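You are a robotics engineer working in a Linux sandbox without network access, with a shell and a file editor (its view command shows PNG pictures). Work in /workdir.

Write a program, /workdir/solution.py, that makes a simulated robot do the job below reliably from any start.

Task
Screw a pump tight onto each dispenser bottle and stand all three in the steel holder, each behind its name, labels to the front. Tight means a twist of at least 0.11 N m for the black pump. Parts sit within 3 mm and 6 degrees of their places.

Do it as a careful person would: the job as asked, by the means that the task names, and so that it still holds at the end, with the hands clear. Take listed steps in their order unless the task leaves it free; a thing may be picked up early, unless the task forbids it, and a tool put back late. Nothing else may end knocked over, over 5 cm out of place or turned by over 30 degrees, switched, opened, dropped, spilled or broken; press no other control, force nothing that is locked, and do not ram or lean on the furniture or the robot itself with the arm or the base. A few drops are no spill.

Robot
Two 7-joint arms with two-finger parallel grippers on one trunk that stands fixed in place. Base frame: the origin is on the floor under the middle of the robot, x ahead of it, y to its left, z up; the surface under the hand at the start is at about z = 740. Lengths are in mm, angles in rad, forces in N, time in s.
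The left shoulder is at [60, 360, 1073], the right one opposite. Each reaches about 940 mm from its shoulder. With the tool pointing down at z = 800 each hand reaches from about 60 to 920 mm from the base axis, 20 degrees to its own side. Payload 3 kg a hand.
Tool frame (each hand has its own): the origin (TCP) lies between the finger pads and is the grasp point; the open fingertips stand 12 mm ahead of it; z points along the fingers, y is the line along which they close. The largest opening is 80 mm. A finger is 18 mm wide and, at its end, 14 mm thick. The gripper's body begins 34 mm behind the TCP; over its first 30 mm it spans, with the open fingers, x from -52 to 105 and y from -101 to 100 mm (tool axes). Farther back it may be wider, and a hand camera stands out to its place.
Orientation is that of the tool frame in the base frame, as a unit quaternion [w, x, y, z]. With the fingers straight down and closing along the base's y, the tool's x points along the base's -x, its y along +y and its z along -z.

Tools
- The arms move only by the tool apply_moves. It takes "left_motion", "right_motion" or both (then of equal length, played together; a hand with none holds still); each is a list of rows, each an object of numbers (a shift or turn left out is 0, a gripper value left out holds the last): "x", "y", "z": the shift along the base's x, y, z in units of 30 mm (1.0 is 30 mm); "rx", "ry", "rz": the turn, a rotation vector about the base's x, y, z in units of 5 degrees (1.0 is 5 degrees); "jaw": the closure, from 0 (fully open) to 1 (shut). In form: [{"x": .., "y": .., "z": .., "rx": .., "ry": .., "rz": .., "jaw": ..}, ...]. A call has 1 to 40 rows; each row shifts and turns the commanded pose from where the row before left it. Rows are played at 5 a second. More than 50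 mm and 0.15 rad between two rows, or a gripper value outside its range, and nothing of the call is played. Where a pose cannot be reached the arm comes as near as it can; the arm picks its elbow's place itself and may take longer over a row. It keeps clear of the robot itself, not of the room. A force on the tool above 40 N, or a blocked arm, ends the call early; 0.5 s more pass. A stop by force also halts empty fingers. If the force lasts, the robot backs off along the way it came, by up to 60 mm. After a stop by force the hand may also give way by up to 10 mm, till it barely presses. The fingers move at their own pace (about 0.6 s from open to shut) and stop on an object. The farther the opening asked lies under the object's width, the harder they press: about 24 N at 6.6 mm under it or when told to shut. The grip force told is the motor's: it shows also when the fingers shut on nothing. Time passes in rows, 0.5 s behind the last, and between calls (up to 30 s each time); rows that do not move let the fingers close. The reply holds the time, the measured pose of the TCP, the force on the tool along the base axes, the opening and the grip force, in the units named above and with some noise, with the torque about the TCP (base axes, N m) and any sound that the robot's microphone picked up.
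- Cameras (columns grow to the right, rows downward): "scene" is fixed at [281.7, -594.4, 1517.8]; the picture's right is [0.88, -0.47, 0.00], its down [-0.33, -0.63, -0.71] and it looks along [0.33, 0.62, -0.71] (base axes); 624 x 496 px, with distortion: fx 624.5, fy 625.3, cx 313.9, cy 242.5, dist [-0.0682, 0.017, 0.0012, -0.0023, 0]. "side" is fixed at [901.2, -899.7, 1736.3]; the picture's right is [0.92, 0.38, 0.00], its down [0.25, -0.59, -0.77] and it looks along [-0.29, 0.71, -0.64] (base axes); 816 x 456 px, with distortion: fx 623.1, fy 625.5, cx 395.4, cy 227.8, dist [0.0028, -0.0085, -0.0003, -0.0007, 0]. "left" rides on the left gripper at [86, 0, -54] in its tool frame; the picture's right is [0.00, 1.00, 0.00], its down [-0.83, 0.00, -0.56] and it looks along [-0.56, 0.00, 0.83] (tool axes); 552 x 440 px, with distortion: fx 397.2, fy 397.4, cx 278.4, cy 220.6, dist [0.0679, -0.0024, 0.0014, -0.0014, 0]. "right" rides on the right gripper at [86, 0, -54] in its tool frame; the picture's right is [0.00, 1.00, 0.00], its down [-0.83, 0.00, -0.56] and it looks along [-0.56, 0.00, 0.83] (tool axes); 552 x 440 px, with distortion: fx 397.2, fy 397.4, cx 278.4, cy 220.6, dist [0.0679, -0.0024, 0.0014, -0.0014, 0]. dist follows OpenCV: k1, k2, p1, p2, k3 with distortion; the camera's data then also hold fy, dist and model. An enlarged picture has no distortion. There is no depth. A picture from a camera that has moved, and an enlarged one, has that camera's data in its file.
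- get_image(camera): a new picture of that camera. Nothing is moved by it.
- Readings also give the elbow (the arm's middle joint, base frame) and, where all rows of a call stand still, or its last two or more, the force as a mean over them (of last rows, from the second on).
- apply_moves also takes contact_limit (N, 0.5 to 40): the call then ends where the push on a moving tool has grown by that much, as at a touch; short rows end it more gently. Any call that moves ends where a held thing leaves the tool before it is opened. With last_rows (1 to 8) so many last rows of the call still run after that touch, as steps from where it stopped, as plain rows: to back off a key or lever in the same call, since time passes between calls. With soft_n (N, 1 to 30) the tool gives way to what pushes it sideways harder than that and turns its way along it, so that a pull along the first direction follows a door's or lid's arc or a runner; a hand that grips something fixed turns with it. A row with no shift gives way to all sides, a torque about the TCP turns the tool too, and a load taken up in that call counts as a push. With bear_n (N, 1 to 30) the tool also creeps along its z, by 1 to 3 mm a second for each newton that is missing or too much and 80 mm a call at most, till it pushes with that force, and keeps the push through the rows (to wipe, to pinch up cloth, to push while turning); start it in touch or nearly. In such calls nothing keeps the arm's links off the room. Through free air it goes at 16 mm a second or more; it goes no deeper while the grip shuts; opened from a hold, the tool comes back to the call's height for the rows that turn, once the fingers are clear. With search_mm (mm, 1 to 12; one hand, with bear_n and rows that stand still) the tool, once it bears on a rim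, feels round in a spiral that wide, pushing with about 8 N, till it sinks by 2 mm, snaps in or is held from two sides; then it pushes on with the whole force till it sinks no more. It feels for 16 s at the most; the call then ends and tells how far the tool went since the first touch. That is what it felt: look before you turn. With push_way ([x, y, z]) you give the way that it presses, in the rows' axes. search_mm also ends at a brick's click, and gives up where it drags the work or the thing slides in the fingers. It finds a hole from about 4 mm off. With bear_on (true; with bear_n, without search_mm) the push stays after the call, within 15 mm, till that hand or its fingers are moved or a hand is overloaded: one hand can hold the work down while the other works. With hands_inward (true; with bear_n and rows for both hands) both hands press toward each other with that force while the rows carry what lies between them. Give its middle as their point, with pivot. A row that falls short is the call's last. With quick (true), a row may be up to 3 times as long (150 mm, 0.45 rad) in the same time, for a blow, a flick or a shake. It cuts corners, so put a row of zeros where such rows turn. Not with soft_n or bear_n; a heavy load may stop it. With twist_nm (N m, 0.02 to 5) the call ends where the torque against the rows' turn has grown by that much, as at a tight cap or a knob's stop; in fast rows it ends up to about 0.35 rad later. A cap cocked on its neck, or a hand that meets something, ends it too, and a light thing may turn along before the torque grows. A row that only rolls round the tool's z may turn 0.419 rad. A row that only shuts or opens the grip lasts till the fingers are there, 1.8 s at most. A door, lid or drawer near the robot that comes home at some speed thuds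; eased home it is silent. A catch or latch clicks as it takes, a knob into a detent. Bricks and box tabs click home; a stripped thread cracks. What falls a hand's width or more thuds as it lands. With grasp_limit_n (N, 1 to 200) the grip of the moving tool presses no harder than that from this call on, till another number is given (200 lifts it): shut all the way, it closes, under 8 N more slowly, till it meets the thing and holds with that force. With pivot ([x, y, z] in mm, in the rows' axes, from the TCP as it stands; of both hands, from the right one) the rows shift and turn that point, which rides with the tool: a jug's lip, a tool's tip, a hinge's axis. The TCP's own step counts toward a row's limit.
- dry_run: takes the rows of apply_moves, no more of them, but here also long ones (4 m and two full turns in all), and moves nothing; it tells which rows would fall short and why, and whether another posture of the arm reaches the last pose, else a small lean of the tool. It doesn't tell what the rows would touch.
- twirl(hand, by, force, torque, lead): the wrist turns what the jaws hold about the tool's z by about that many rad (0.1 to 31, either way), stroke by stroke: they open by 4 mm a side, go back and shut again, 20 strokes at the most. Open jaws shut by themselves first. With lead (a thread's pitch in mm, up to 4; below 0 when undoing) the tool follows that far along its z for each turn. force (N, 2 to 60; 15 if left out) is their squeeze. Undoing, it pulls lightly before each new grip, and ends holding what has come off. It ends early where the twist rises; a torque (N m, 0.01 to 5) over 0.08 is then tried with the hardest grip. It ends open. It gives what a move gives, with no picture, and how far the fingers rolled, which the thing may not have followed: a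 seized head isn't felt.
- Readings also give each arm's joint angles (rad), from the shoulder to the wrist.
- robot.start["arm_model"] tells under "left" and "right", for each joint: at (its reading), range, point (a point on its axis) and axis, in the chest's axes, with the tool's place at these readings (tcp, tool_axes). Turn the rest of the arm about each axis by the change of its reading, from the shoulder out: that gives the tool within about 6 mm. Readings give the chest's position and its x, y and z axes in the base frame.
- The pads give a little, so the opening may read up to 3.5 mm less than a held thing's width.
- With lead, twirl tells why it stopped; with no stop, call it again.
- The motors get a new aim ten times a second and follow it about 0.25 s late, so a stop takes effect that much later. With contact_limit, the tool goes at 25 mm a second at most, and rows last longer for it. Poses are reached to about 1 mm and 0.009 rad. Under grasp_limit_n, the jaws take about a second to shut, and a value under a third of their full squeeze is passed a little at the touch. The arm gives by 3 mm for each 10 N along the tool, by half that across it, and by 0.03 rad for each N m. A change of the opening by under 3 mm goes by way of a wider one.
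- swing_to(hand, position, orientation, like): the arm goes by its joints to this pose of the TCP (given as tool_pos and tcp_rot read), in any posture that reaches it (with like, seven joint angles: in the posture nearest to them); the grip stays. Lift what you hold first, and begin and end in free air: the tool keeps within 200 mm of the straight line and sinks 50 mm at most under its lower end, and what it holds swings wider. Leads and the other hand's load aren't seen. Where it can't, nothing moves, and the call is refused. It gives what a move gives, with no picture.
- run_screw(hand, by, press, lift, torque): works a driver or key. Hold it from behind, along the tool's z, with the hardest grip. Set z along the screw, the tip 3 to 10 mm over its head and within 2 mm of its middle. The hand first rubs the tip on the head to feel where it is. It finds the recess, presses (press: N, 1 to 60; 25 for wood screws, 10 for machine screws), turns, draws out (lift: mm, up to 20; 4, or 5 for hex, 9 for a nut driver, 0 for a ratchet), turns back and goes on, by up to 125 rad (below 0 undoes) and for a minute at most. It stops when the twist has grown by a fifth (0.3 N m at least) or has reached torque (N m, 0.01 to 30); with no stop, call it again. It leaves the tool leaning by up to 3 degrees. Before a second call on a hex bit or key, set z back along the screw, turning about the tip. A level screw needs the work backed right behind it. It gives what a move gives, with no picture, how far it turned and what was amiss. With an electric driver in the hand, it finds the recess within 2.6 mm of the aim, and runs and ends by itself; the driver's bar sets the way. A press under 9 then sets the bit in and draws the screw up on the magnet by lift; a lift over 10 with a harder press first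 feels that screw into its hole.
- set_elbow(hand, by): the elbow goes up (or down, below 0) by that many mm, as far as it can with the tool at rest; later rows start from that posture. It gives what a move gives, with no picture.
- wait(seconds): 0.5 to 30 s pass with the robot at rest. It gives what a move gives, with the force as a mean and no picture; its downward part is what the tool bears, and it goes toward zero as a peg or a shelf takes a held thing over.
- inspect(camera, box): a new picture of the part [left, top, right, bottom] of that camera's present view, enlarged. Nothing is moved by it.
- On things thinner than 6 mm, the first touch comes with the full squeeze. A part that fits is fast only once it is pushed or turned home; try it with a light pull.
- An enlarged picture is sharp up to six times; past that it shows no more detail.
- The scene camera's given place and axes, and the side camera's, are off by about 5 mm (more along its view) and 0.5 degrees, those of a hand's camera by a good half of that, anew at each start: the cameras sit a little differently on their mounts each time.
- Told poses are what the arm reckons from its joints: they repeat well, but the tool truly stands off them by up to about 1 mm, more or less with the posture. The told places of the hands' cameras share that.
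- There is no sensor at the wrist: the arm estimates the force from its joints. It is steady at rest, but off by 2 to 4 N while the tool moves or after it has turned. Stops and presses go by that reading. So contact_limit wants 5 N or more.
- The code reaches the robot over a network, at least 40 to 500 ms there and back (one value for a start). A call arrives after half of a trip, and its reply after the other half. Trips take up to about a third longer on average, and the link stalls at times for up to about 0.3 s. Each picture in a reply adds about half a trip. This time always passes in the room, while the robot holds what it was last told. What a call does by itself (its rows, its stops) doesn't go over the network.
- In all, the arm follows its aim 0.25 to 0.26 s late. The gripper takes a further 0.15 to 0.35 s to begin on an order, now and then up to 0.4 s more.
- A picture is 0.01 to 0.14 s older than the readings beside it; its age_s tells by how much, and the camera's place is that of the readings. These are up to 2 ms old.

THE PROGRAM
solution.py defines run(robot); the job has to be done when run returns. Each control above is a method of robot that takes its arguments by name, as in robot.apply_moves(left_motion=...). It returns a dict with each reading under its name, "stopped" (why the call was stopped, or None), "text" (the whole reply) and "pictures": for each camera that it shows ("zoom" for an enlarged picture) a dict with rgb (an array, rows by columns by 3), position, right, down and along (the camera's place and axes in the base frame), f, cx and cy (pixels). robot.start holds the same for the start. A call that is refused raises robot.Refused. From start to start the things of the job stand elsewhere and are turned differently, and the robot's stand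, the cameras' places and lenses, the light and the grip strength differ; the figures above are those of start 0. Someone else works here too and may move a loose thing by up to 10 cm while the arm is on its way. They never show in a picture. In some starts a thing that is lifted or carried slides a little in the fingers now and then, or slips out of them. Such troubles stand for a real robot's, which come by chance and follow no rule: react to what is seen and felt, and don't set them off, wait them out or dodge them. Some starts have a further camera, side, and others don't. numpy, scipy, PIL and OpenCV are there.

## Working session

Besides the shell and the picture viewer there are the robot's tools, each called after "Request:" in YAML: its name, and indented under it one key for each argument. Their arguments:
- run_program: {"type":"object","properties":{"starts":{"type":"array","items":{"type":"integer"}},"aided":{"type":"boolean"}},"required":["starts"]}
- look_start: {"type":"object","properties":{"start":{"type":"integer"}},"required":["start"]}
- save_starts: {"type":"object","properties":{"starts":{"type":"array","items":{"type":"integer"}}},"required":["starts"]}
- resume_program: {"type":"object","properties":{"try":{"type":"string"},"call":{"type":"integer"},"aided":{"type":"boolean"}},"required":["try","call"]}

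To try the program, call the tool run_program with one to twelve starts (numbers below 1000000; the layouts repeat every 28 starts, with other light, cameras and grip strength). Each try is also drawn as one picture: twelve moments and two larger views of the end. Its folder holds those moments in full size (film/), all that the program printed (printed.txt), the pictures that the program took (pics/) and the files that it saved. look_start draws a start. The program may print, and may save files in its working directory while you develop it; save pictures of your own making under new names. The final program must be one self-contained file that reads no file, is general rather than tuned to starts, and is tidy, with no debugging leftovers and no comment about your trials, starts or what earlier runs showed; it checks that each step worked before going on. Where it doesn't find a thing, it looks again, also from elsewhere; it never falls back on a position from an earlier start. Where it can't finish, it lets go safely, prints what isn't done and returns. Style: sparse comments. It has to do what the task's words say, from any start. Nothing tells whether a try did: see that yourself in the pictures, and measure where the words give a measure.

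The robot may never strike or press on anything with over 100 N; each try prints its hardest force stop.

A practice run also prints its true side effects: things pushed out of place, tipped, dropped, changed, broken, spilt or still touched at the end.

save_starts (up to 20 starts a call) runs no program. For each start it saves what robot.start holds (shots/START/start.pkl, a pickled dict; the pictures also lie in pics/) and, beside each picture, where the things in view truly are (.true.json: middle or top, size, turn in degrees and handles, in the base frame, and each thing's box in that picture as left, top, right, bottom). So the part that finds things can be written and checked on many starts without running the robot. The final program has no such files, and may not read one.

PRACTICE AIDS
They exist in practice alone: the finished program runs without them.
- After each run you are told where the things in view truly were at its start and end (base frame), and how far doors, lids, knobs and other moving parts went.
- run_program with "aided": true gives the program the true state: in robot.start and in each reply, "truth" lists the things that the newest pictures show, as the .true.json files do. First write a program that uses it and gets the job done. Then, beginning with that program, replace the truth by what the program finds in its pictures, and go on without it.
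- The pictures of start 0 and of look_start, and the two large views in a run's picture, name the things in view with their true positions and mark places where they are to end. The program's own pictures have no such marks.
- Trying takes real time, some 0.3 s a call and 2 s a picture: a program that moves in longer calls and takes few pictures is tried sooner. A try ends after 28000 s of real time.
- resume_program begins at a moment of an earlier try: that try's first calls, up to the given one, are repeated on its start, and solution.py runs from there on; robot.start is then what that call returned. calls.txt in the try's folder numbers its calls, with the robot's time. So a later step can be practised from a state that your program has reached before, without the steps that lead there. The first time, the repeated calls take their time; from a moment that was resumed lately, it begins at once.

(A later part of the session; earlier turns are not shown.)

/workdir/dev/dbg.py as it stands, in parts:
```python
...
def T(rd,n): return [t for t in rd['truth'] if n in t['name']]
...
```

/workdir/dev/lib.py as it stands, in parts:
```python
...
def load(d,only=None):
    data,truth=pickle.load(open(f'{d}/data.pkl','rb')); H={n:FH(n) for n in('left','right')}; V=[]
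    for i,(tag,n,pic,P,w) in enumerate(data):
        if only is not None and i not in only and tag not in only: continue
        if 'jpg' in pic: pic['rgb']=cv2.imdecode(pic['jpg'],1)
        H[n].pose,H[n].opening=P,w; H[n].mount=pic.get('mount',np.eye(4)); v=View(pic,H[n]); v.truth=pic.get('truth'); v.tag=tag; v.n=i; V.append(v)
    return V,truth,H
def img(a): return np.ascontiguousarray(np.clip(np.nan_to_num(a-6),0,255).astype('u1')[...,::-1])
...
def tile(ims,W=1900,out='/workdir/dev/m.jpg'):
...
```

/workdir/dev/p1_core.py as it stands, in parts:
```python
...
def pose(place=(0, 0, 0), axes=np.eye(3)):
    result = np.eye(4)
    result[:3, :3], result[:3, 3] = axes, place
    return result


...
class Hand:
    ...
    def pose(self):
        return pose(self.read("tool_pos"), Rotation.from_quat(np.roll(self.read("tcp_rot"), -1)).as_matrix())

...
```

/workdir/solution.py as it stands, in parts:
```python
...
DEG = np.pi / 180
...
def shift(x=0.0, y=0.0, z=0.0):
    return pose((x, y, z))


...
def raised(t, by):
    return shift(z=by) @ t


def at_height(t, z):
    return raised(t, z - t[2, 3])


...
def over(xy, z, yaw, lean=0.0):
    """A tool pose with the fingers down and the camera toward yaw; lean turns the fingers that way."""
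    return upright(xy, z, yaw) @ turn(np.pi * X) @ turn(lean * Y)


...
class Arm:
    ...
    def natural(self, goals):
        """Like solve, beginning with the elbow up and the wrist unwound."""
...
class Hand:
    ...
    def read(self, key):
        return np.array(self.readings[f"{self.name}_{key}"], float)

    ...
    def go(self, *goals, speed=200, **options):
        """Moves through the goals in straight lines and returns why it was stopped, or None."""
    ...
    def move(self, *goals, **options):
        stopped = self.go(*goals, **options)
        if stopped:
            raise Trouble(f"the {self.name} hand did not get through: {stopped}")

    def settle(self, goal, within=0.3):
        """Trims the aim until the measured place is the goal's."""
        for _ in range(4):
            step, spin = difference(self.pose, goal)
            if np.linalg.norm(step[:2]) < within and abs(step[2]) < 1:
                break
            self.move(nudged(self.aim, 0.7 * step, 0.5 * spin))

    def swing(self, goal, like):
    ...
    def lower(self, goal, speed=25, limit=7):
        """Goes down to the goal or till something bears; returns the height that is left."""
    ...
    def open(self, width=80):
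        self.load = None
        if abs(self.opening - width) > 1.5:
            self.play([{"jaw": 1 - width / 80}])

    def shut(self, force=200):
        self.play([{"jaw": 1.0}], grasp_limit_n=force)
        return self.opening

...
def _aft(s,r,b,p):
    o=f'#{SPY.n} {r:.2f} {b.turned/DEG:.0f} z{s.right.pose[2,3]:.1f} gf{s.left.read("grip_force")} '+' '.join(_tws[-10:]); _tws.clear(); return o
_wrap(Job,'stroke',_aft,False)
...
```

Request:
run_program:
  starts: [1,3,4,6]
  aided: true

```text
start 1: the program ran to its end; ended at 1420 s after 833 calls; force stops 0; side effects: none; picture: runs/021_start1/film.png
truly, at the start (base frame, mm): steel bottle holder middle [643.0, 67.0, 762.0], turned 50.0 degrees; shampoo dispenser bottle middle [545.0, 232.0, 816.0], turned 4.0 degrees; conditioner dispenser bottle middle [575.0, 418.0, 816.0], turned -168.0 degrees; shower gel dispenser bottle middle [430.0, 384.0, 816.0], turned -119.0 degrees; black pump middle [396.0, -111.0, 834.0], turned -77.0 degrees; black pump middle [400.0, -171.0, 834.0], turned -102.0 degrees; black pump middle [403.0, -240.0, 834.0], turned -82.0 degrees; white draining rack middle [411.0, -173.0, 807.0], turned -87.0 degrees; leaflet middle [899.0, 114.0, 873.0], turned -87.0 degrees
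truly, at the end (base frame, mm): steel bottle holder middle [643.0, 67.0, 762.0], turned 50.0 degrees; shampoo dispenser bottle middle [407.0, -5.0, 816.0], turned -168.0 degrees; conditioner dispenser bottle middle [579.0, 284.0, 816.0], turned -157.0 degrees; shower gel dispenser bottle middle [487.0, 24.0, 816.0], turned -86.0 degrees; black pump middle [396.0, -111.0, 834.0], turned -77.0 degrees; black pump middle [400.0, -171.0, 834.0], turned -102.0 degrees; black pump middle [403.0, -240.0, 834.0], turned -82.0 degrees

start 3: the program ran to its end; ended at 756 s after 386 calls; force stops 0; side effects: none; picture: runs/021_start3/film.png
truly, at the start (base frame, mm): steel bottle holder middle [543.0, 137.0, 762.0], turned 135.0 degrees; shampoo dispenser bottle middle [651.0, 300.0, 816.0], turned -14.0 degrees; conditioner dispenser bottle middle [719.0, 458.0, 816.0], turned -61.0 degrees; shower gel dispenser bottle middle [460.0, 417.0, 816.0], turned -96.0 degrees; black pump middle [543.0, -58.0, 834.0], turned -90.0 degrees; black pump middle [532.0, -117.0, 834.0], turned -115.0 degrees; black pump middle [532.0, -288.0, 752.0], turned -87.0 degrees; white draining rack middle [542.0, -122.0, 807.0], turned -100.0 degrees; leaflet middle [892.0, 168.0, 873.0], turned -93.0 degrees
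truly, at the end (base frame, mm): steel bottle holder middle [543.0, 137.0, 762.0], turned 135.0 degrees; shampoo dispenser bottle middle [656.0, 416.0, 766.0], turned -3.0 degrees; conditioner dispenser bottle middle [721.0, 460.0, 816.0], turned -67.0 degrees; shower gel dispenser bottle middle [406.0, -116.0, 816.0], turned -77.0 degrees; black pump middle [543.0, -58.0, 834.0], turned -90.0 degrees; black pump middle [532.0, -117.0, 834.0], turned -115.0 degrees; black pump middle [532.0, -288.0, 752.0], turned -87.0 degrees

start 4: the program ran to its end; ended at 1072 s after 520 calls; force stops 0; side effects: pd bottle2 on the floor; picture: runs/021_start4/film.png
truly, at the start (base frame, mm): steel bottle holder middle [625.0, 95.0, 762.0], turned 68.0 degrees; shampoo dispenser bottle middle [432.0, 233.0, 816.0], turned -31.0 degrees; conditioner dispenser bottle middle [635.0, 416.0, 816.0], turned 119.0 degrees; shower gel dispenser bottle middle [532.0, 392.0, 816.0], turned 156.0 degrees; black pump middle [568.0, -182.0, 834.0], turned -92.0 degrees; black pump middle [556.0, -241.0, 834.0], turned -117.0 degrees; black pump middle [536.0, -379.0, 752.0], turned 69.0 degrees; white draining rack middle [565.0, -246.0, 807.0], turned -102.0 degrees
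truly, at the end (base frame, mm): steel bottle holder middle [625.0, 95.0, 762.0], turned 68.0 degrees; shampoo dispenser bottle middle [406.0, 50.0, 816.0], turned 45.0 degrees; conditioner dispenser bottle middle [635.0, 416.0, 816.0], turned 119.0 degrees; shower gel dispenser bottle middle [30.0, -330.0, 26.0], turned 127.0 degrees; black pump middle [568.0, -182.0, 834.0], turned -92.0 degrees; black pump middle [556.0, -241.0, 834.0], turned -117.0 degrees; black pump middle [536.0, -379.0, 752.0], turned 69.0 degrees; white draining rack middle [565.0, -246.0, 807.0], turned -102.0 degrees

start 6: the program ran to its end; ended at 970 s after 622 calls; force stops 0; side effects: none; picture: runs/021_start6/film.png
truly, at the start (base frame, mm): steel bottle holder middle [606.0, 140.0, 762.0], turned -88.0 degrees; shampoo dispenser bottle middle [557.0, 343.0, 816.0], turned 127.0 degrees; conditioner dispenser bottle middle [713.0, 500.0, 816.0], turned -118.0 degrees; shower gel dispenser bottle middle [542.0, 482.0, 816.0], turned -144.0 degrees; black pump middle [479.0, 18.0, 834.0], turned -114.0 degrees; black pump middle [446.0, -33.0, 834.0], turned -139.0 degrees; black pump middle [408.0, -90.0, 834.0], turned -119.0 degrees; white draining rack middle [453.0, -41.0, 807.0], turned -124.0 degrees; leaflet middle [865.0, 259.0, 873.0], turned -90.0 degrees
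truly, at the end (base frame, mm): steel bottle holder middle [606.0, 140.0, 762.0], turned -88.0 degrees; shampoo dispenser bottle middle [516.0, 161.0, 816.0], turned 118.0 degrees; conditioner dispenser bottle middle [713.0, 500.0, 816.0], turned -118.0 degrees; shower gel dispenser bottle middle [619.0, 330.0, 816.0], turned -157.0 degrees; black pump middle [479.0, 18.0, 834.0], turned -114.0 degrees; black pump middle [446.0, -33.0, 834.0], turned -139.0 degrees; black pump middle [408.0, -90.0, 834.0], turned -119.0 degrees
```

```bash
cd /workdir; cat > dev/lg.sh <<'EOF'
#!/bin/bash
# compact log
grep -v -e "^Trying again" -e "^update" -e "set_down" -e "force on the tool changed" -e "^let_go" -e "^true_up" -e "^read_holder" "$@" | sed -e 's/; the commanded pose.*//' -e 's/,740.0//g' | cut -c1-150
EOF
chmod +x dev/lg.sh; dev/lg.sh runs/021_start1/log.txt | head -50; for s in 3 4 6; do echo == $s; grep -e '!!' -e check_grip runs/021_start$s/log.txt | sed -e 's/; the commanded pose.*//' | cut -c1-150; done
```

```text
 look_round=> v10 shampoo(545.2,232.3 19.0) 0.93 TRUE[545, 232, 816] 4 t0 mount [ 1.99 -2.62 -9.57] 
 look_round=> v14 shampoo(545.5,232.8 19.0) 0.92 TRUE[545, 232, 816] 4 t0 mount [-1.32 -2.62  0.74] 
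holds=> 1 0 inf [545.51 232.79 740.  ] G(z59 yaw210 lean90) 
bring_to_work #40 v19 shampoo(545.5,232.8 19.0)
 holds=> 138 0 inf [406.67  -4.74 740.  ] G(z59 yaw210 lean90) 
 plan=> [L,G(z150 yaw0 lean0),(406.7,-4.7 90.0)] 8s
 sight=> v19 shampoo(545.1,232.5 19.0) 0.90 TRUE[545, 232, 816] 4 t0 
!! #53 v21 sup 0.14 the shampoo does not sit right in the fingers
      #54 t=126.1 apply_moves stopped: stopped in row 1 (left hand): the held thing left the tool
holds=> 1 0 inf [427.27  10.11 740.  ] G(z59 yaw210 lean90) 
bring_to_work #76 v29 shampoo(427.3,10.1 56.4)
 holds=> 140 0 inf [406.67  -4.74 740.  ] G(z59 yaw210 lean90) 
 plan=> [L,G(z150 yaw0 lean0),(406.7,-4.7 90.0)] 8s
 sight=> v29 shampoo(425.6,11.1 56.4) 0.95 TRUE[426, 11, 816] 69 t0 
 check_grip=> #86 v30 grip(0.3,-0.4,147.5 -0.1 t0.4) shampoo(406.3,-4.3,803.9 89.7 t0.3) 0.90 w23.5 TRUE[407, -5, 878] 102 t0 
holds=> 1 0 inf [407.94  -7.68 740.  ] G(z59 yaw210 lean90) 
bring_to_work #112 v39 shampoo(407.9,-7.7 85.3)
 holds=> 140 0 inf [406.67  -4.74 740.  ] G(z59 yaw210 lean90) 
 plan=> [L,G(z150 yaw0 lean0),(406.7,-4.7 90.0)] 6s
 sight=> v39 shampoo(406.9,-6.2 85.3) 0.95 TRUE[407, -6, 816] 102 t0 
 check_grip=> #121 v40 grip(0.3,-0.3,149.1 -0.2) shampoo(406.6,-4.3,804.0 90.1) 0.87 w23.5 TRUE[407, -5, 879] 107 t0 
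holds=> 1 0 inf [409.28  -6.5  740.  ] G(z59 yaw210 lean90) 
bring_to_work #148 v49 shampoo(409.3,-6.5 96.5)
 holds=> 140 0 inf [406.67  -4.74 740.  ] G(z59 yaw210 lean90) 
 plan=> [L,G(z150 yaw0 lean0),(406.7,-4.7 90.0)] 7s
 sight=> v49 shampoo(407.3,-4.9 96.5) 0.93 TRUE[408, -5, 816] 107 t0 
 check_grip=> #161 v50 grip(-0.2,0.3,149.1 -0.2) shampoo(407.1,-5.0,803.5 90.2) 0.90 w23.2 TRUE[407, -5, 879] 100 t0 
holds=> 1 0 inf [407.85  -6.19 740.  ] G(z59 yaw210 lean90) 
bring_to_work #185 v59 shampoo(407.9,-6.2 93.8)
 holds=> 140 0 inf [406.67  -4.74 740.  ] G(z59 yaw210 lean90) 
 plan=> [L,G(z150 yaw0 lean0),(406.7,-4.7 90.0)] 7s
 sight=> v59 shampoo(406.2,-4.5 93.8) 0.93 TRUE[406, -5, 816] 100 t0 
 check_grip=> #198 v60 grip(-0.4,-0.6,149.2 0.5 t0.4) shampoo(407.5,-4.5,801.8 90.1) 0.92 w23.0 TRUE[408, -4, 878] 97 t0 
holds=> 1 0 inf [408.99  -5.47 740.  ] G(z59 yaw210 lean90) 
bring_to_work #226 v69 shampoo(409.0,-5.5 122.0)
 holds=> 140 0 inf [406.67  -4.74 740.  ] G(z59 yaw210 lean90) 
 plan=> [L,G(z150 yaw-30 lean0),(406.7,-4.7 120.0)] 6s
 sight=> v69 shampoo(407.3,-4.4 122.0) 0.94 TRUE[408, -5, 816] 96 t0 
 check_grip=> #235 v70 grip(1.6,-0.4,148.4 -30.3) shampoo(406.9,-4.2,803.9 120.4 t0.3) 0.91 w23.0 TRUE[407, -5, 878] 95 t0 
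      off #238 left [ 0.23 -0.15  3.2 ] [-0.24  0.17 -0.07] [ 0.68  0.17  0.13  2.39 -0.04  0.58 -0.74]
      off #239 left [0.03 0.15 3.3 ] [-0.24  0.17 -0.07] [ 0.68  0.17  0.13  2.39 -0.04  0.58 -0.74]
holds=> 1 0 inf [407.94  -7.44 740.  ] G(z59 yaw210 lean90) 
bring_to_work #259 v79 shampoo(407.9,-7.4 110.8)
 holds=> 140 0 inf [406.67  -4.74 740.  ] G(z59 yaw210 lean90) 
 plan=> [L,G(z150 yaw-30 lean0),(406.7,-4.7 120.0)] 6s
 sight=> v79 shampoo(406.2,-6.1 110.8) 0.94 TRUE[407, -6, 816] 94 t0 
 check_grip=> #270 v80 grip(0.5,0.3,147.6 -30.3) shampoo(406.6,-3.8,804.0 120.1 t0.3) 0.90 w23.5 TRUE[407, -4, 878] 103 t0 
      off #273 left [ 0.68 -0.28  3.18] [-0.36 -0.23  0.1 ] [ 0.64  0.17  0.17  2.39 -0.06  0.58 -0.72]
      off #274 left [ 0.38 -0.18  3.38] [-0.44 -0.31  0.1 ] [ 0.64  0.17  0.17  2.39 -0.06  0.58 -0.72]
holds=> 1 0 inf [408.89  -7.46 740.  ] G(z59 yaw210 lean90) 
== 3
!! #52 v20 sup 0.94 the left arm did not get through: stopped (left hand): the held thing left the tool
!! #75 v28 sup 0.78 there is no way to move the shampoo bottle
!! #95 v36 sup 0.79 there is no way to move the shampoo bottle
!! #127 v45 sup 0.95 the left arm did not get through: stopped (left hand): the held thing left the tool
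!! #159 v54 sup 0.92 the left arm did not get through: stopped (left hand): the held thing left the tool
 check_grip=> #195 v63 grip(0.4,-0.6,150.2 -90.4 t0.3) shower (407.0,-117.4,802.2 60.1) 0.95 w23.2 TRUE[407, -118, 878] -128 t0 
 check_grip=> #234 v73 grip(0.2,0.7,149.5 149.7 t0.3) shower (406.2,-116.8,803.0 0.5 t0.5) 0.91 w23.2 TRUE[407, -118, 879] 175 t0 
 check_grip=> #274 v83 grip(-2.3,0.2,148.6 179.7 t0.6) shower (408.8,-116.7,803.2 -0.6 t0.5) 0.87 w23.2 TRUE[409, -118, 878] -171 t0 
 check_grip=> #313 v93 grip(-0.8,-0.0,149.4 59.7) shower (407.0,-116.4,802.5 90.0) 0.92 w23.2 TRUE[407, -117, 878] -76 t0 
!! #350 v103 sup 0.94 the left hand did not get through: stopped in row 1 (left hand): the held thing left the tool
!! #382 v112 sup 0.93 the left hand did not get through: stopped in row 1 (left hand): the held thing left the tool
== 4
!! #21 v11 sup 0.34 the left hand can't reach there
 check_grip=> #76 v29 grip(-1.6,-0.1,149.3 -60.5 t0.7) shampoo(407.0,52.0,802.4 0.6 t0.4) 0.91 w23.5 TRUE[406, 52, 878] -50 t0 
 check_grip=> #119 v39 grip(1.9,-0.1,149.2 0.2) shampoo(408.3,49.5,803.0 -0.3 t0.5) 0.91 w23.0 TRUE[407, 50, 877] 36 t0 
 check_grip=> #156 v49 grip(1.4,0.1,147.3 -0.1) shampoo(406.5,50.3,803.8 -0.2 t0.5) 0.92 w23.5 TRUE[405, 51, 878] 46 t0 
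 check_grip=> #197 v59 grip(-0.5,0.7,148.3 -0.0 t0.7) shampoo(407.0,49.9,803.3 0.0 t0.5) 0.92 w23.0 TRUE[406, 51, 878] 63 t0 
 check_grip=> #235 v69 grip(1.1,0.2,147.8 -0.4) shampoo(406.9,51.8,803.9 0.0 t0.4) 0.92 w23.2 TRUE[406, 52, 878] 52 t0 
 check_grip=> #275 v79 grip(0.3,0.1,147.0 -0.6 t0.3) shampoo(406.9,50.1,803.6 -0.3 t0.4) 0.92 w23.0 TRUE[406, 51, 878] 63 t0 
 check_grip=> #316 v89 grip(-0.6,0.3,147.8 0.1 t0.8) shampoo(407.5,51.6,803.7 0.1) 0.92 w23.0 TRUE[406, 52, 878] 64 t0 
 check_grip=> #358 v99 grip(0.1,-0.1,147.8 -0.2 t0.5) shampoo(406.9,50.3,804.5 0.5 t0.6) 0.91 w23.5 TRUE[406, 51, 879] 45 t0 
!! #388 v109 sup 0.26 the shampoo is not where it was
!! #413 v118 sup 0.02 the shampoo is not where it was
!! #446 v128 sup 0.17 the shower gel does not sit right in the fingers
!! #471 v137 sup 0.46 the left hand can't reach there
!! #494 v146 sup 0.45 the left hand can't reach there
!! #517 v155 sup 0.46 the left hand can't reach there
== 6
!! #55 v21 sup 0.88 the left hand did not get through: stopped in row 1 (left hand): the held thing left the tool
 check_grip=> #90 v30 grip(0.0,0.9,148.7 0.4 t0.5) shampoo(513.0,162.6,803.0 30.3 t0.4) 0.92 w23.6 TRUE[513, 163, 879] 137 t0 
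 check_grip=> #125 v40 grip(0.3,0.4,149.3 0.3) shampoo(513.4,134.9,802.8 29.6 t0.4) 0.88 w22.8 TRUE[514, 135, 878] 147 t0 
 check_grip=> #163 v50 grip(-0.4,0.5,149.3 29.9 t0.5) shampoo(513.6,162.0,802.7 0.1 t0.4) 0.91 w23.2 TRUE[514, 162, 878] 130 t0 
 check_grip=> #201 v60 grip(0.4,-1.3,149.1 -0.2 t0.4) shampoo(513.0,162.6,802.9 29.6 t0.3) 0.91 w23.2 TRUE[513, 163, 878] 170 t0 
 check_grip=> #243 v70 grip(1.0,-0.5,148.8 0.2) shampoo(513.4,163.3,803.4 29.7) 0.94 w22.8 TRUE[514, 163, 879] 176 t0 
 check_grip=> #281 v80 grip(-0.2,0.6,149.2 0.1 t0.5) shampoo(513.5,162.9,803.2 29.7 t0.4) 0.93 w22.8 TRUE[514, 163, 879] -177 t0 
 check_grip=> #323 v90 grip(-1.7,-0.2,148.0 -0.1 t0.5) shampoo(514.1,162.9,803.2 30.2) 0.93 w23.2 TRUE[514, 163, 878] -176 t0 
!! #364 v100 sup 0.86 the left arm did not get through: stopped (left hand): the held thing left the tool
 check_grip=> #400 v109 grip(5.3,-2.9,147.1 -18.9 t2.7) shampoo(515.3,167.3,803.8 49.1 t2.5) 0.43 w22.8 TRUE[517, 165, 878] 123 t0 
!! #440 v119 sup 0.88 the left arm did not get through: stopped (left hand): the held thing left the tool
 check_grip=> #476 v128 grip(1.6,0.6,147.9 -0.0 t0.6) shower (620.8,329.5,802.4 29.8 t0.4) 0.89 w23.2 TRUE[620, 330, 878] -174 t0 
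 check_grip=> #512 v138 grip(0.9,-0.2,148.6 -0.1) shower (566.9,330.1,804.1 29.7) 0.95 w23.2 TRUE[567, 330, 879] -161 t0 
 check_grip=> #548 v148 grip(2.1,-0.7,149.3 -0.1 t0.5) shower (621.4,330.1,801.9 29.8) 0.90 w23.2 TRUE[621, 330, 877] -157 t0 
!! #575 v158 sup 0.32 the shower gel is not where it was
!! #600 v167 sup 0.23 the shower gel is not where it was
```

```bash
cd /workdir && cat > dev/g.py <<'EOF'
from lib import *
ims=[]
for d,n in (('021_start1',20),('021_start1',30),('021_start4',127),('021_start6',109)):
    V,_,H=load('/workdir/runs/'+d,{n}); ims.append(img(V[0].image)); print(V[0].hand.opening)
tile(ims,1200)
EOF
cd dev && python g.py; cd ..; grep -n -B8 '#446' runs/021_start4/log.txt | cut -c1-200 | tail -9; sed -n 44,55p runs/021_start1/calls.txt
```

```text
0.0
23.5
0.0
22.8
112-update=> v118-125 holder(625.5,96.0,740.0 67.7) rack(567.3,-246.5,740.0 77.7) leaflet(786.3,39.9,740.0 -91.3) shampoo(407.0,50.5,740.0 22.3) conditi(635.9,416.9,740.0 -11.1) shower (532.3,393.2,74
113-holds=> 1 0 inf [532.29 393.22 740.  ] G(z59 yaw210 lean90) 
114-bring_to_work #435 v126 shower (532.3,393.2,740.0 88.4)
115- holds=> 113 0 inf [ 406.67 -200.    740.  ] G(z59 yaw210 lean90) 
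116- plan=> [L,G(z150 yaw150 lean0),(406.7,-116.3,740.0 0.0)] 6s
117- sight=> v126 shower (531.7,392.2,740.0 88.4) 0.91 TRUE[532, 392, 816] 156 t0 
118:!! #446 v128 sup 0.17 the shower gel does not sit right in the fingers
119-Trying again: the shower gel does not sit right in the fingers.
120:let_go #446 v128
44 112.2 s apply_moves
45 115.1 s apply_moves
46 116.0 s apply_moves
47 116.9 s apply_moves
48 117.8 s apply_moves
49 118.7 s apply_moves
50 120.0 s apply_moves
51 121.5 s apply_moves
52 124.9 s swing_to
53 125.1 s get_image
54 126.1 s apply_moves
55 127.4 s apply_moves
```

View /workdir/dev/m.jpg

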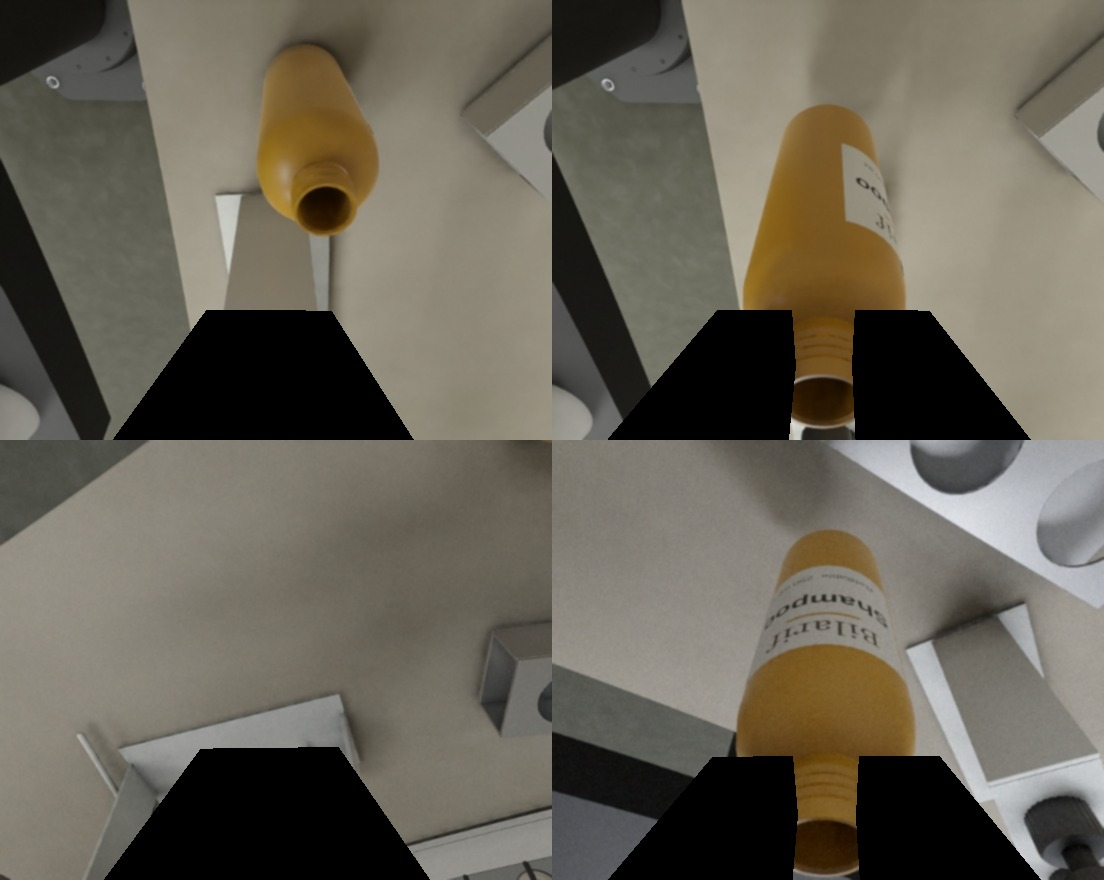

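```bash
cd /workdir && cat > dev/e.py <<'EOF'

def exp(robot,rd,L,R):
    def tr():
        t=T(rd,'shampoo')
        return t[0] if t else None
    def rep(tag):
        t=tr()
        print(' ',tag,'w',L.opening,'g',L.read('grip_force'),'Fz',L.read('force')[2], None if t is None else (np.array(t['centre'])-L.pose[:3,3],t['yaw'],t['tilt']))
    def sw(h,g):
        q,s=h.arm.natural(g); h.swing(g,q[0])
    sw(R,over((470,-430),1180,np.pi))
    c=np.array([545,232.])
    for name,z,yaw,lean,force in (('neck',146,180,0,200),('neck10',146,180,0,10),('neckhigh',150,180,0,200),('top',118,180,0,200),('lean20',113,180,-20,200),('lean35',104,180,-35,200),('lean50',90,180,-50,200)):
        g=over(c,740+z,yaw*DEG,lean*DEG)@shift(z=-3.5)
        print(name,L.arm.natural(g)[1])
        try:
            sw(L,raised(g,70)); L.move(raised(g,60)); print('  left',L.lower(g)); L.settle(g); rep('at')
            L.shut(force); rep('shut')
            L.move(raised(L.aim,15),speed=80); rep('lift')
            a=L.aim
            for k in range(3):
                L.move(shift(-70,-40)@a,raised(shift(-70,-40)@a,20),shift(0,-70)@a,a,shift(-70,-40)@a,a,speed=240); rep('shake')
        except Trouble as e: print(e)
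        L.lower(raised(L.aim,g[2,3]-L.aim[2,3])); L.open(); L.go(raised(L.aim,70)); rep('end')
        c=np.array(tr()['centre'][:2],float)
EOF
cat dev/p[0-9]_*.py dev/dbg.py dev/e.py > solution.py
```

```text
(no output)
```

Request:
run_program:
  starts: [1]
  aided: true

```text
start 1: the program ran to its end; ended at 140 s after 84 calls; force stops 0; side effects: none; picture: runs/022_start1/film.png
truly, at the start (base frame, mm): steel bottle holder middle [643.0, 67.0, 762.0], turned 50.0 degrees; shampoo dispenser bottle middle [545.0, 232.0, 816.0], turned 4.0 degrees; conditioner dispenser bottle middle [575.0, 418.0, 816.0], turned -168.0 degrees; shower gel dispenser bottle middle [430.0, 384.0, 816.0], turned -119.0 degrees; black pump middle [396.0, -111.0, 834.0], turned -77.0 degrees; black pump middle [400.0, -171.0, 834.0], turned -102.0 degrees; black pump middle [403.0, -240.0, 834.0], turned -82.0 degrees; white draining rack middle [411.0, -173.0, 807.0], turned -87.0 degrees; leaflet middle [899.0, 114.0, 873.0], turned -87.0 degrees
truly, at the end (base frame, mm): steel bottle holder middle [643.0, 67.0, 762.0], turned 50.0 degrees; shampoo dispenser bottle middle [544.0, 231.0, 816.0], turned -1.0 degrees; conditioner dispenser bottle middle [575.0, 418.0, 816.0], turned -168.0 degrees; shower gel dispenser bottle middle [430.0, 384.0, 816.0], turned -119.0 degrees; black pump middle [396.0, -111.0, 834.0], turned -77.0 degrees; black pump middle [400.0, -171.0, 834.0], turned -102.0 degrees; black pump middle [403.0, -240.0, 834.0], turned -82.0 degrees; leaflet middle [899.0, 114.0, 873.0], turned -87.0 degrees; white draining rack middle [411.0, -173.0, 807.0], turned -87.0 degrees
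```

```bash
cd /workdir; cat runs/022_start1/log.txt | cut -c1-150
```

```text
neck [0.64]
  left 0.0
  at w 80.0 g 0.0 Fz -0.5 (array([  0.1,   0.1, -73.5]), 4.0, 0)
  shut w 23.0 g 33.0 Fz -0.4 (array([  0.1,  -0.1, -73.4]), 4.0, 0)
  lift w 23.0 g 0.1 Fz -1.4 (array([  0.3,  -0.1, -89.3]), 2.0, 0)
      #7 t=11.7 apply_moves stopped: stopped in row 3 (left hand): the held thing left the tool; the commanded pose is now the measured one ['stopped 
the left hand did not get through: stopped in row 3 (left hand): the held thing left the tool; the commanded pose is now the measured one
  end w 79.8 g 0.0 Fz -1.7 (array([  25.3,   15.6, -142.2]), 2.0, 0)
neck10 [0.63]
  left 0.20000000000004547
  at w 79.8 g 0.1 Fz -0.3 (array([ -0.2,  -0.2, -73.9]), 2.0, 0)
  shut w 23.0 g 10.1 Fz -0.6 (array([ -0.3,  -0.2, -73.9]), 2.0, 0)
  lift w 23.0 g 10.2 Fz -3.8 (array([  0.1,   0.3, -73.5]), 2.0, 0)
  shake w 22.8 g 9.3 Fz -3.9 (array([  0. ,  -0.2, -74.5]), 0.0, 0)
  shake w 22.8 g 8.9 Fz -4.0 (array([ -1.1,  -0.3, -74.2]), 0.0, 1)
  shake w 22.8 g 9.4 Fz -3.6 (array([ -1.7,  -0.1, -75. ]), 0.0, 1)
      #20 t=38.1 apply_moves stopped: stopped in row 3 (left hand): the force on the tool changed by as much as was asked; the commanded pose now li [
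  end w 80.0 g 0.0 Fz -0.3 (array([  -1.6,    0.3, -143.4]), 0.0, 0)
neckhigh [0.63]
  left 0.39999999999997726
  at w 80.0 g 0.0 Fz -1.7 (array([  0. ,  -0.3, -77.2]), 0.0, 0)
  shut w 22.8 g 33.0 Fz -2.1 (array([  0.1,   0. , -77.3]), 0.0, 0)
  lift w 22.8 g 32.8 Fz -5.5 (array([  0.8,  -0.3, -77.7]), 0.0, 0)
  shake w 22.8 g 33.1 Fz -3.2 (array([  0.5,   0.1, -76.9]), 0.0, 0)
  shake w 22.8 g 33.5 Fz -4.2 (array([  0.2,  -0.3, -77.1]), 0.0, 0)
  shake w 22.8 g 33.2 Fz -4.9 (array([  0.6,   0.5, -77.3]), 0.0, 0)
  end w 80.0 g 0.0 Fz -1.2 (array([   0.5,   -0.3, -147.3]), 0.0, 0)
top [0.63]
  left 0.7000000000000455
  at w 80.0 g 0.0 Fz -0.6 (array([ -0.4,   0.3, -46.2]), 0.0, 0)
  shut w 50.8 g 32.4 Fz -0.8 (array([  0.1,  -0.1, -45.9]), 0.0, 0)
  lift w 50.8 g 33.2 Fz -4.6 (array([  0.5,   0.5, -45.5]), 0.0, 0)
  shake w 50.8 g 32.9 Fz -4.1 (array([ -0.2,  -0.2, -45.9]), 0.0, 0)
  shake w 50.8 g 32.8 Fz -5.3 (array([  0.2,  -0.3, -45.7]), 0.0, 0)
  shake w 50.8 g 33.0 Fz -4.5 (array([ -0.4,  -0.3, -45.8]), 0.0, 0)
  end w 79.8 g 0.1 Fz -0.3 (array([  -0.7,    0.1, -116.5]), 0.0, 0)
lean20 [0.45]
  left 2.8110758272493968
the left hand did not get through: it fell short
      #59 t=99.3 apply_moves stopped: stopped in row 1 (left hand): the force on the tool changed by as much as was asked; the commanded pose now li [
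  end w 79.8 g 0.1 Fz 0.5 (array([   2.7,   -0.5, -111.8]), 0.0, 0)
lean35 [0.]
      #63 t=107.6 apply_moves stopped: stopped in row 13 (left hand): the force on the tool changed by as much as was asked; the commanded pose now l 
      #64 t=108.8 apply_moves stopped: stopped in row 2 (left hand): the force on the tool changed by as much as was asked; the commanded pose now li 
  left 10.232967844988593
the left hand did not get through: it fell short
      #66 t=110.8 apply_moves stopped: stopped in row 2 (left hand): the force on the tool changed by as much as was asked; the commanded pose now li 
  end w 79.8 g 0.1 Fz -1.3 (array([   1.9,   -1.4, -110.2]), 0.0, 0)
lean50 [-1.]
      #70 t=118.5 apply_moves stopped: stopped in row 13 (left hand): the force on the tool changed by as much as was asked; the commanded pose now l 
      #71 t=119.8 apply_moves stopped: stopped in row 2 (left hand): the force on the tool changed by as much as was asked; the commanded pose now li 
      #72 t=121.0 apply_moves stopped: stopped in row 1 (left hand): the force on the tool changed by as much as was asked; the commanded pose now li 
  left 2.9502433660971974
  at w 79.8 g 0.3 Fz 0.5 (array([  6.8,  -0.5, -16.5]), 0.0, 1)
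  shut w 50.8 g 33.3 Fz 3.8 (array([  6.7,   0.5, -16.7]), 0.0, 0)
  lift w 50.8 g 32.6 Fz -2.2 (array([  6.8,   0. , -16.8]), -1.0, 1)
  shake w 50.8 g 32.5 Fz -2.3 (array([  6. ,   0.2, -16.3]), -1.0, 1)
  shake w 50.8 g 33.2 Fz -2.3 (array([  6.6,  -0.2, -17. ]), -1.0, 1)
  shake w 50.8 g 32.8 Fz -2.4 (array([  6.4,   0.5, -16.6]), -1.0, 1)
  end w 79.8 g 0.1 Fz -0.2 (array([  5.7,  -0.4, -86.2]), -1.0, 0)
```

```bash
cd /workdir && for s in 1 3 4 6; do echo == $s; grep -e '!!' -e check_grip -e '^bring_to_work' runs/021_start$s/log.txt | awk '/^bring/{printf "\n%s ", substr($4,1,5)} /check_grip/{printf "ok %s", $4} /!!/{printf "LOST(%s %s) ", $2, $NF}' | tr '\n' '|' | sed -e 's/grip(//g'; echo; done; cat runs/022_start1/printed.txt | head -5; sed -n 1,9p runs/022_start1/calls.txt
```

```text
== 1
|shamp LOST(#53 fingers) |shamp ok 0.3,-0.4,147.5|shamp ok 0.3,-0.3,149.1|shamp ok -0.2,0.3,149.1|shamp ok -0.4,-0.6,149.2|shamp ok 1.6,-0.4,148.4|shamp ok 0.5,0.3,147.6|shamp ok 0.6,-0.6,147.5|shamp ok -0.1,-1.2,149.8|shamp ok 1.3,-0.4,146.0LOST(#391 down) |shamp ok -0.3,0.1,148.9|shamp ok -0.4,1.1,148.0|shamp ok 0.7,0.1,147.7|shamp ok 0.1,0.4,148.3|shamp ok 2.7,-0.4,153.8LOST(#585 one) |showe ok 6.6,-0.5,146.4|showe LOST(#650 was) |showe ok -0.3,0.3,147.5|showe ok -0.4,-0.0,149.6|showe ok 1.1,-1.4,148.6LOST(#765 one) LOST(#796 was) |condi LOST(#829 one) 
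== 3
|shamp LOST(#52 one) |shamp LOST(#75 bottle) |shamp LOST(#95 bottle) |showe LOST(#127 one) |showe LOST(#159 one) |showe ok 0.4,-0.6,150.2|showe ok 0.2,0.7,149.5|showe ok -2.3,0.2,148.6|showe ok -0.8,-0.0,149.4|showe LOST(#350 one) |condi LOST(#382 one) 
== 4
LOST(#21 there) |shamp ok -1.6,-0.1,149.3|shamp ok 1.9,-0.1,149.2|shamp ok 1.4,0.1,147.3|shamp ok -0.5,0.7,148.3|shamp ok 1.1,0.2,147.8|shamp ok 0.3,0.1,147.0|shamp ok -0.6,0.3,147.8|shamp ok 0.1,-0.1,147.8|shamp LOST(#388 was) |shamp LOST(#413 was) |showe LOST(#446 fingers) LOST(#471 there) LOST(#494 there) LOST(#517 there) 
== 6
|shamp LOST(#55 one) |shamp ok 0.0,0.9,148.7|shamp ok 0.3,0.4,149.3|shamp ok -0.4,0.5,149.3|shamp ok 0.4,-1.3,149.1|shamp ok 1.0,-0.5,148.8|shamp ok -0.2,0.6,149.2|shamp ok -1.7,-0.2,148.0|shamp LOST(#364 one) |shamp ok 5.3,-2.9,147.1|shamp LOST(#440 one) |showe ok 1.6,0.6,147.9|showe ok 0.9,-0.2,148.6|showe ok 2.1,-0.7,149.3|showe LOST(#575 was) |showe LOST(#600 was) 
1 2.4 s swing_to
2 3.6 s swing_to
3 4.6 s apply_moves
4 7.9 s apply_moves
5 9.6 s apply_moves
6 10.5 s apply_moves
7 11.7 s apply_moves
8 13.2 s apply_moves
9 14.7 s apply_moves
```

```bash
cd /workdir && cat > dev/e.py <<'EOF'

def exp(robot,rd,L,R):
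    def tr():
        t=T(rd,'shampoo')
        return t[0] if t else None
    def rep():
        t=tr(); d=np.array(t['centre'])-L.pose[:3,3]
        return f"w{L.opening} g{L.read('grip_force'):.0f} {d[0]:.0f},{d[1]:.0f},{d[2]:.0f} y{t['yaw']:.0f} t{t['tilt']} |"
    def sw(h,g):
        q,s=h.arm.natural(g); h.swing(g,q[0])
    c=np.array(tr()['centre'][:2],float)
    sw(R,over((470,-430),1180,np.pi))
    kinds=[('top',118),('high',150),('neck',146)]
    k=int(c[0])%3; kinds=kinds[k:]+kinds[:k]
    sw(L,over(c,980,np.pi))
    for i in range(9):
        name,z=kinds[i%3]
        g=over(c,740+z,(160+11*i)*DEG)@shift(z=-3.5); o=[name]
        try:
            L.move(raised(g,50),g,speed=100)
            L.shut(); o.append(rep())
            L.move(raised(L.aim,20),speed=80); o.append(rep())
            a=L.aim
            L.move(shift(-20,-30)@a,raised(shift(-20,-30)@a,20),shift(0,-30)@a,a,*[shift(-20,-30)@a,a]*12,speed=240); o.append(rep())
        except Trouble as e: o.append(str(e)[-90:-50])
        print(*o)
        L.go(at_height(L.aim,g[2,3]+1),speed=50); L.open(); L.go(raised(L.aim,50))
        c=np.array(tr()['centre'][:2],float)
EOF
cat dev/p[0-9]_*.py dev/dbg.py dev/e.py > solution.py
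```

```text
(no output)
```

Request:
run_program:
  starts: [0,1,3,5,13]
  aided: true

```text
start 0: the program ran to its end; ended at 120 s after 65 calls; force stops 1, the hardest at 49 N; side effects: none; picture: runs/023_start0/film.png
truly, at the start (base frame, mm): steel bottle holder middle [665.0, 154.0, 762.0], turned 143.0 degrees; shampoo dispenser bottle middle [471.0, 206.0, 816.0], turned -35.0 degrees; conditioner dispenser bottle middle [644.0, 314.0, 816.0], turned -80.0 degrees; shower gel dispenser bottle middle [457.0, 358.0, 816.0], turned -55.0 degrees; black pump middle [588.0, -18.0, 752.0], turned 61.0 degrees; black pump middle [623.0, -246.0, 834.0], turned -130.0 degrees; black pump middle [594.0, -308.0, 834.0], turned -110.0 degrees; white draining rack middle [632.0, -253.0, 807.0], turned -115.0 degrees
truly, at the end (base frame, mm): steel bottle holder middle [665.0, 154.0, 762.0], turned 143.0 degrees; shampoo dispenser bottle middle [462.0, 195.0, 816.0], turned -22.0 degrees; conditioner dispenser bottle middle [644.0, 314.0, 816.0], turned -80.0 degrees; shower gel dispenser bottle middle [457.0, 358.0, 816.0], turned -55.0 degrees; black pump middle [588.0, -18.0, 752.0], turned 61.0 degrees; black pump middle [623.0, -246.0, 834.0], turned -130.0 degrees; black pump middle [594.0, -308.0, 834.0], turned -110.0 degrees

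start 1: the program ran to its end; ended at 132 s after 65 calls; force stops 1, the hardest at 52 N; side effects: none; picture: runs/023_start1/film.png
truly, at the start (base frame, mm): steel bottle holder middle [643.0, 67.0, 762.0], turned 50.0 degrees; shampoo dispenser bottle middle [545.0, 232.0, 816.0], turned 4.0 degrees; conditioner dispenser bottle middle [575.0, 418.0, 816.0], turned -168.0 degrees; shower gel dispenser bottle middle [430.0, 384.0, 816.0], turned -119.0 degrees; black pump middle [396.0, -111.0, 834.0], turned -77.0 degrees; black pump middle [400.0, -171.0, 834.0], turned -102.0 degrees; black pump middle [403.0, -240.0, 834.0], turned -82.0 degrees; white draining rack middle [411.0, -173.0, 807.0], turned -87.0 degrees; leaflet middle [899.0, 114.0, 873.0], turned -87.0 degrees
truly, at the end (base frame, mm): steel bottle holder middle [643.0, 67.0, 762.0], turned 50.0 degrees; shampoo dispenser bottle middle [556.0, 236.0, 816.0], turned 9.0 degrees; conditioner dispenser bottle middle [575.0, 418.0, 816.0], turned -168.0 degrees; shower gel dispenser bottle middle [430.0, 384.0, 816.0], turned -119.0 degrees; black pump middle [396.0, -111.0, 834.0], turned -77.0 degrees; black pump middle [400.0, -171.0, 834.0], turned -102.0 degrees; black pump middle [403.0, -240.0, 834.0], turned -82.0 degrees; leaflet middle [899.0, 114.0, 873.0], turned -87.0 degrees

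start 3: the program ran to its end; ended at 149 s after 65 calls; force stops 0; side effects: none; picture: runs/023_start3/film.png
truly, at the start (base frame, mm): steel bottle holder middle [543.0, 137.0, 762.0], turned 135.0 degrees; shampoo dispenser bottle middle [651.0, 300.0, 816.0], turned -14.0 degrees; conditioner dispenser bottle middle [719.0, 458.0, 816.0], turned -61.0 degrees; shower gel dispenser bottle middle [460.0, 417.0, 816.0], turned -96.0 degrees; black pump middle [543.0, -58.0, 834.0], turned -90.0 degrees; black pump middle [532.0, -117.0, 834.0], turned -115.0 degrees; black pump middle [532.0, -288.0, 752.0], turned -87.0 degrees; white draining rack middle [542.0, -122.0, 807.0], turned -100.0 degrees; leaflet middle [892.0, 168.0, 873.0], turned -93.0 degrees
truly, at the end (base frame, mm): steel bottle holder middle [543.0, 137.0, 762.0], turned 135.0 degrees; shampoo dispenser bottle middle [641.0, 297.0, 816.0], turned 8.0 degrees; conditioner dispenser bottle middle [719.0, 458.0, 816.0], turned -61.0 degrees; shower gel dispenser bottle middle [460.0, 417.0, 816.0], turned -96.0 degrees; black pump middle [543.0, -58.0, 834.0], turned -90.0 degrees; black pump middle [532.0, -117.0, 834.0], turned -115.0 degrees; black pump middle [532.0, -288.0, 752.0], turned -87.0 degrees; leaflet middle [892.0, 168.0, 873.0], turned -93.0 degrees

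start 5: the program ran to its end; ended at 121 s after 64 calls; force stops 3, the hardest at 50 N; side effects: none; picture: runs/023_start5/film.png
truly, at the start (base frame, mm): steel bottle holder middle [647.0, 27.0, 762.0], turned -115.0 degrees; shampoo dispenser bottle middle [598.0, 211.0, 816.0], turned 74.0 degrees; conditioner dispenser bottle middle [647.0, 302.0, 816.0], turned -116.0 degrees; shower gel dispenser bottle middle [425.0, 355.0, 816.0], turned 75.0 degrees; black pump middle [606.0, -236.0, 834.0], turned -58.0 degrees; black pump middle [628.0, -292.0, 834.0], turned -83.0 degrees; black pump middle [693.0, -390.0, 752.0], turned -12.0 degrees; white draining rack middle [639.0, -290.0, 807.0], turned -68.0 degrees
truly, at the end (base frame, mm): steel bottle holder middle [647.0, 27.0, 762.0], turned -115.0 degrees; shampoo dispenser bottle middle [609.0, 197.0, 816.0], turned 58.0 degrees; conditioner dispenser bottle middle [647.0, 302.0, 816.0], turned -116.0 degrees; shower gel dispenser bottle middle [425.0, 355.0, 816.0], turned 75.0 degrees; black pump middle [606.0, -236.0, 834.0], turned -58.0 degrees; black pump middle [628.0, -292.0, 834.0], turned -83.0 degrees; black pump middle [693.0, -390.0, 752.0], turned -12.0 degrees; leaflet middle [915.0, 120.0, 873.0], turned -92.0 degrees; white draining rack middle [639.0, -290.0, 807.0], turned -68.0 degrees

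start 13: the program ran to its end; ended at 137 s after 65 calls; force stops 0; side effects: none; picture: runs/023_start13/film.png
truly, at the start (base frame, mm): steel bottle holder middle [562.0, 39.0, 762.0], turned 89.0 degrees; shampoo dispenser bottle middle [460.0, 239.0, 816.0], turned 141.0 degrees; conditioner dispenser bottle middle [678.0, 350.0, 816.0], turned -126.0 degrees; shower gel dispenser bottle middle [427.0, 413.0, 816.0], turned -174.0 degrees; black pump middle [527.0, -205.0, 834.0], turned -68.0 degrees; black pump middle [540.0, -264.0, 834.0], turned -93.0 degrees; black pump middle [578.0, -412.0, 752.0], turned 74.0 degrees; white draining rack middle [551.0, -264.0, 807.0], turned -78.0 degrees; leaflet middle [787.0, 60.0, 873.0], turned -91.0 degrees
truly, at the end (base frame, mm): steel bottle holder middle [562.0, 39.0, 762.0], turned 89.0 degrees; shampoo dispenser bottle middle [453.0, 233.0, 816.0], turned 146.0 degrees; conditioner dispenser bottle middle [678.0, 350.0, 816.0], turned -126.0 degrees; shower gel dispenser bottle middle [427.0, 413.0, 816.0], turned -174.0 degrees; black pump middle [527.0, -205.0, 834.0], turned -68.0 degrees; black pump middle [540.0, -264.0, 834.0], turned -93.0 degrees; black pump middle [578.0, -412.0, 752.0], turned 74.0 degrees; leaflet middle [787.0, 60.0, 873.0], turned -91.0 degrees; white draining rack middle [551.0, -264.0, 807.0], turned -78.0 degrees
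```

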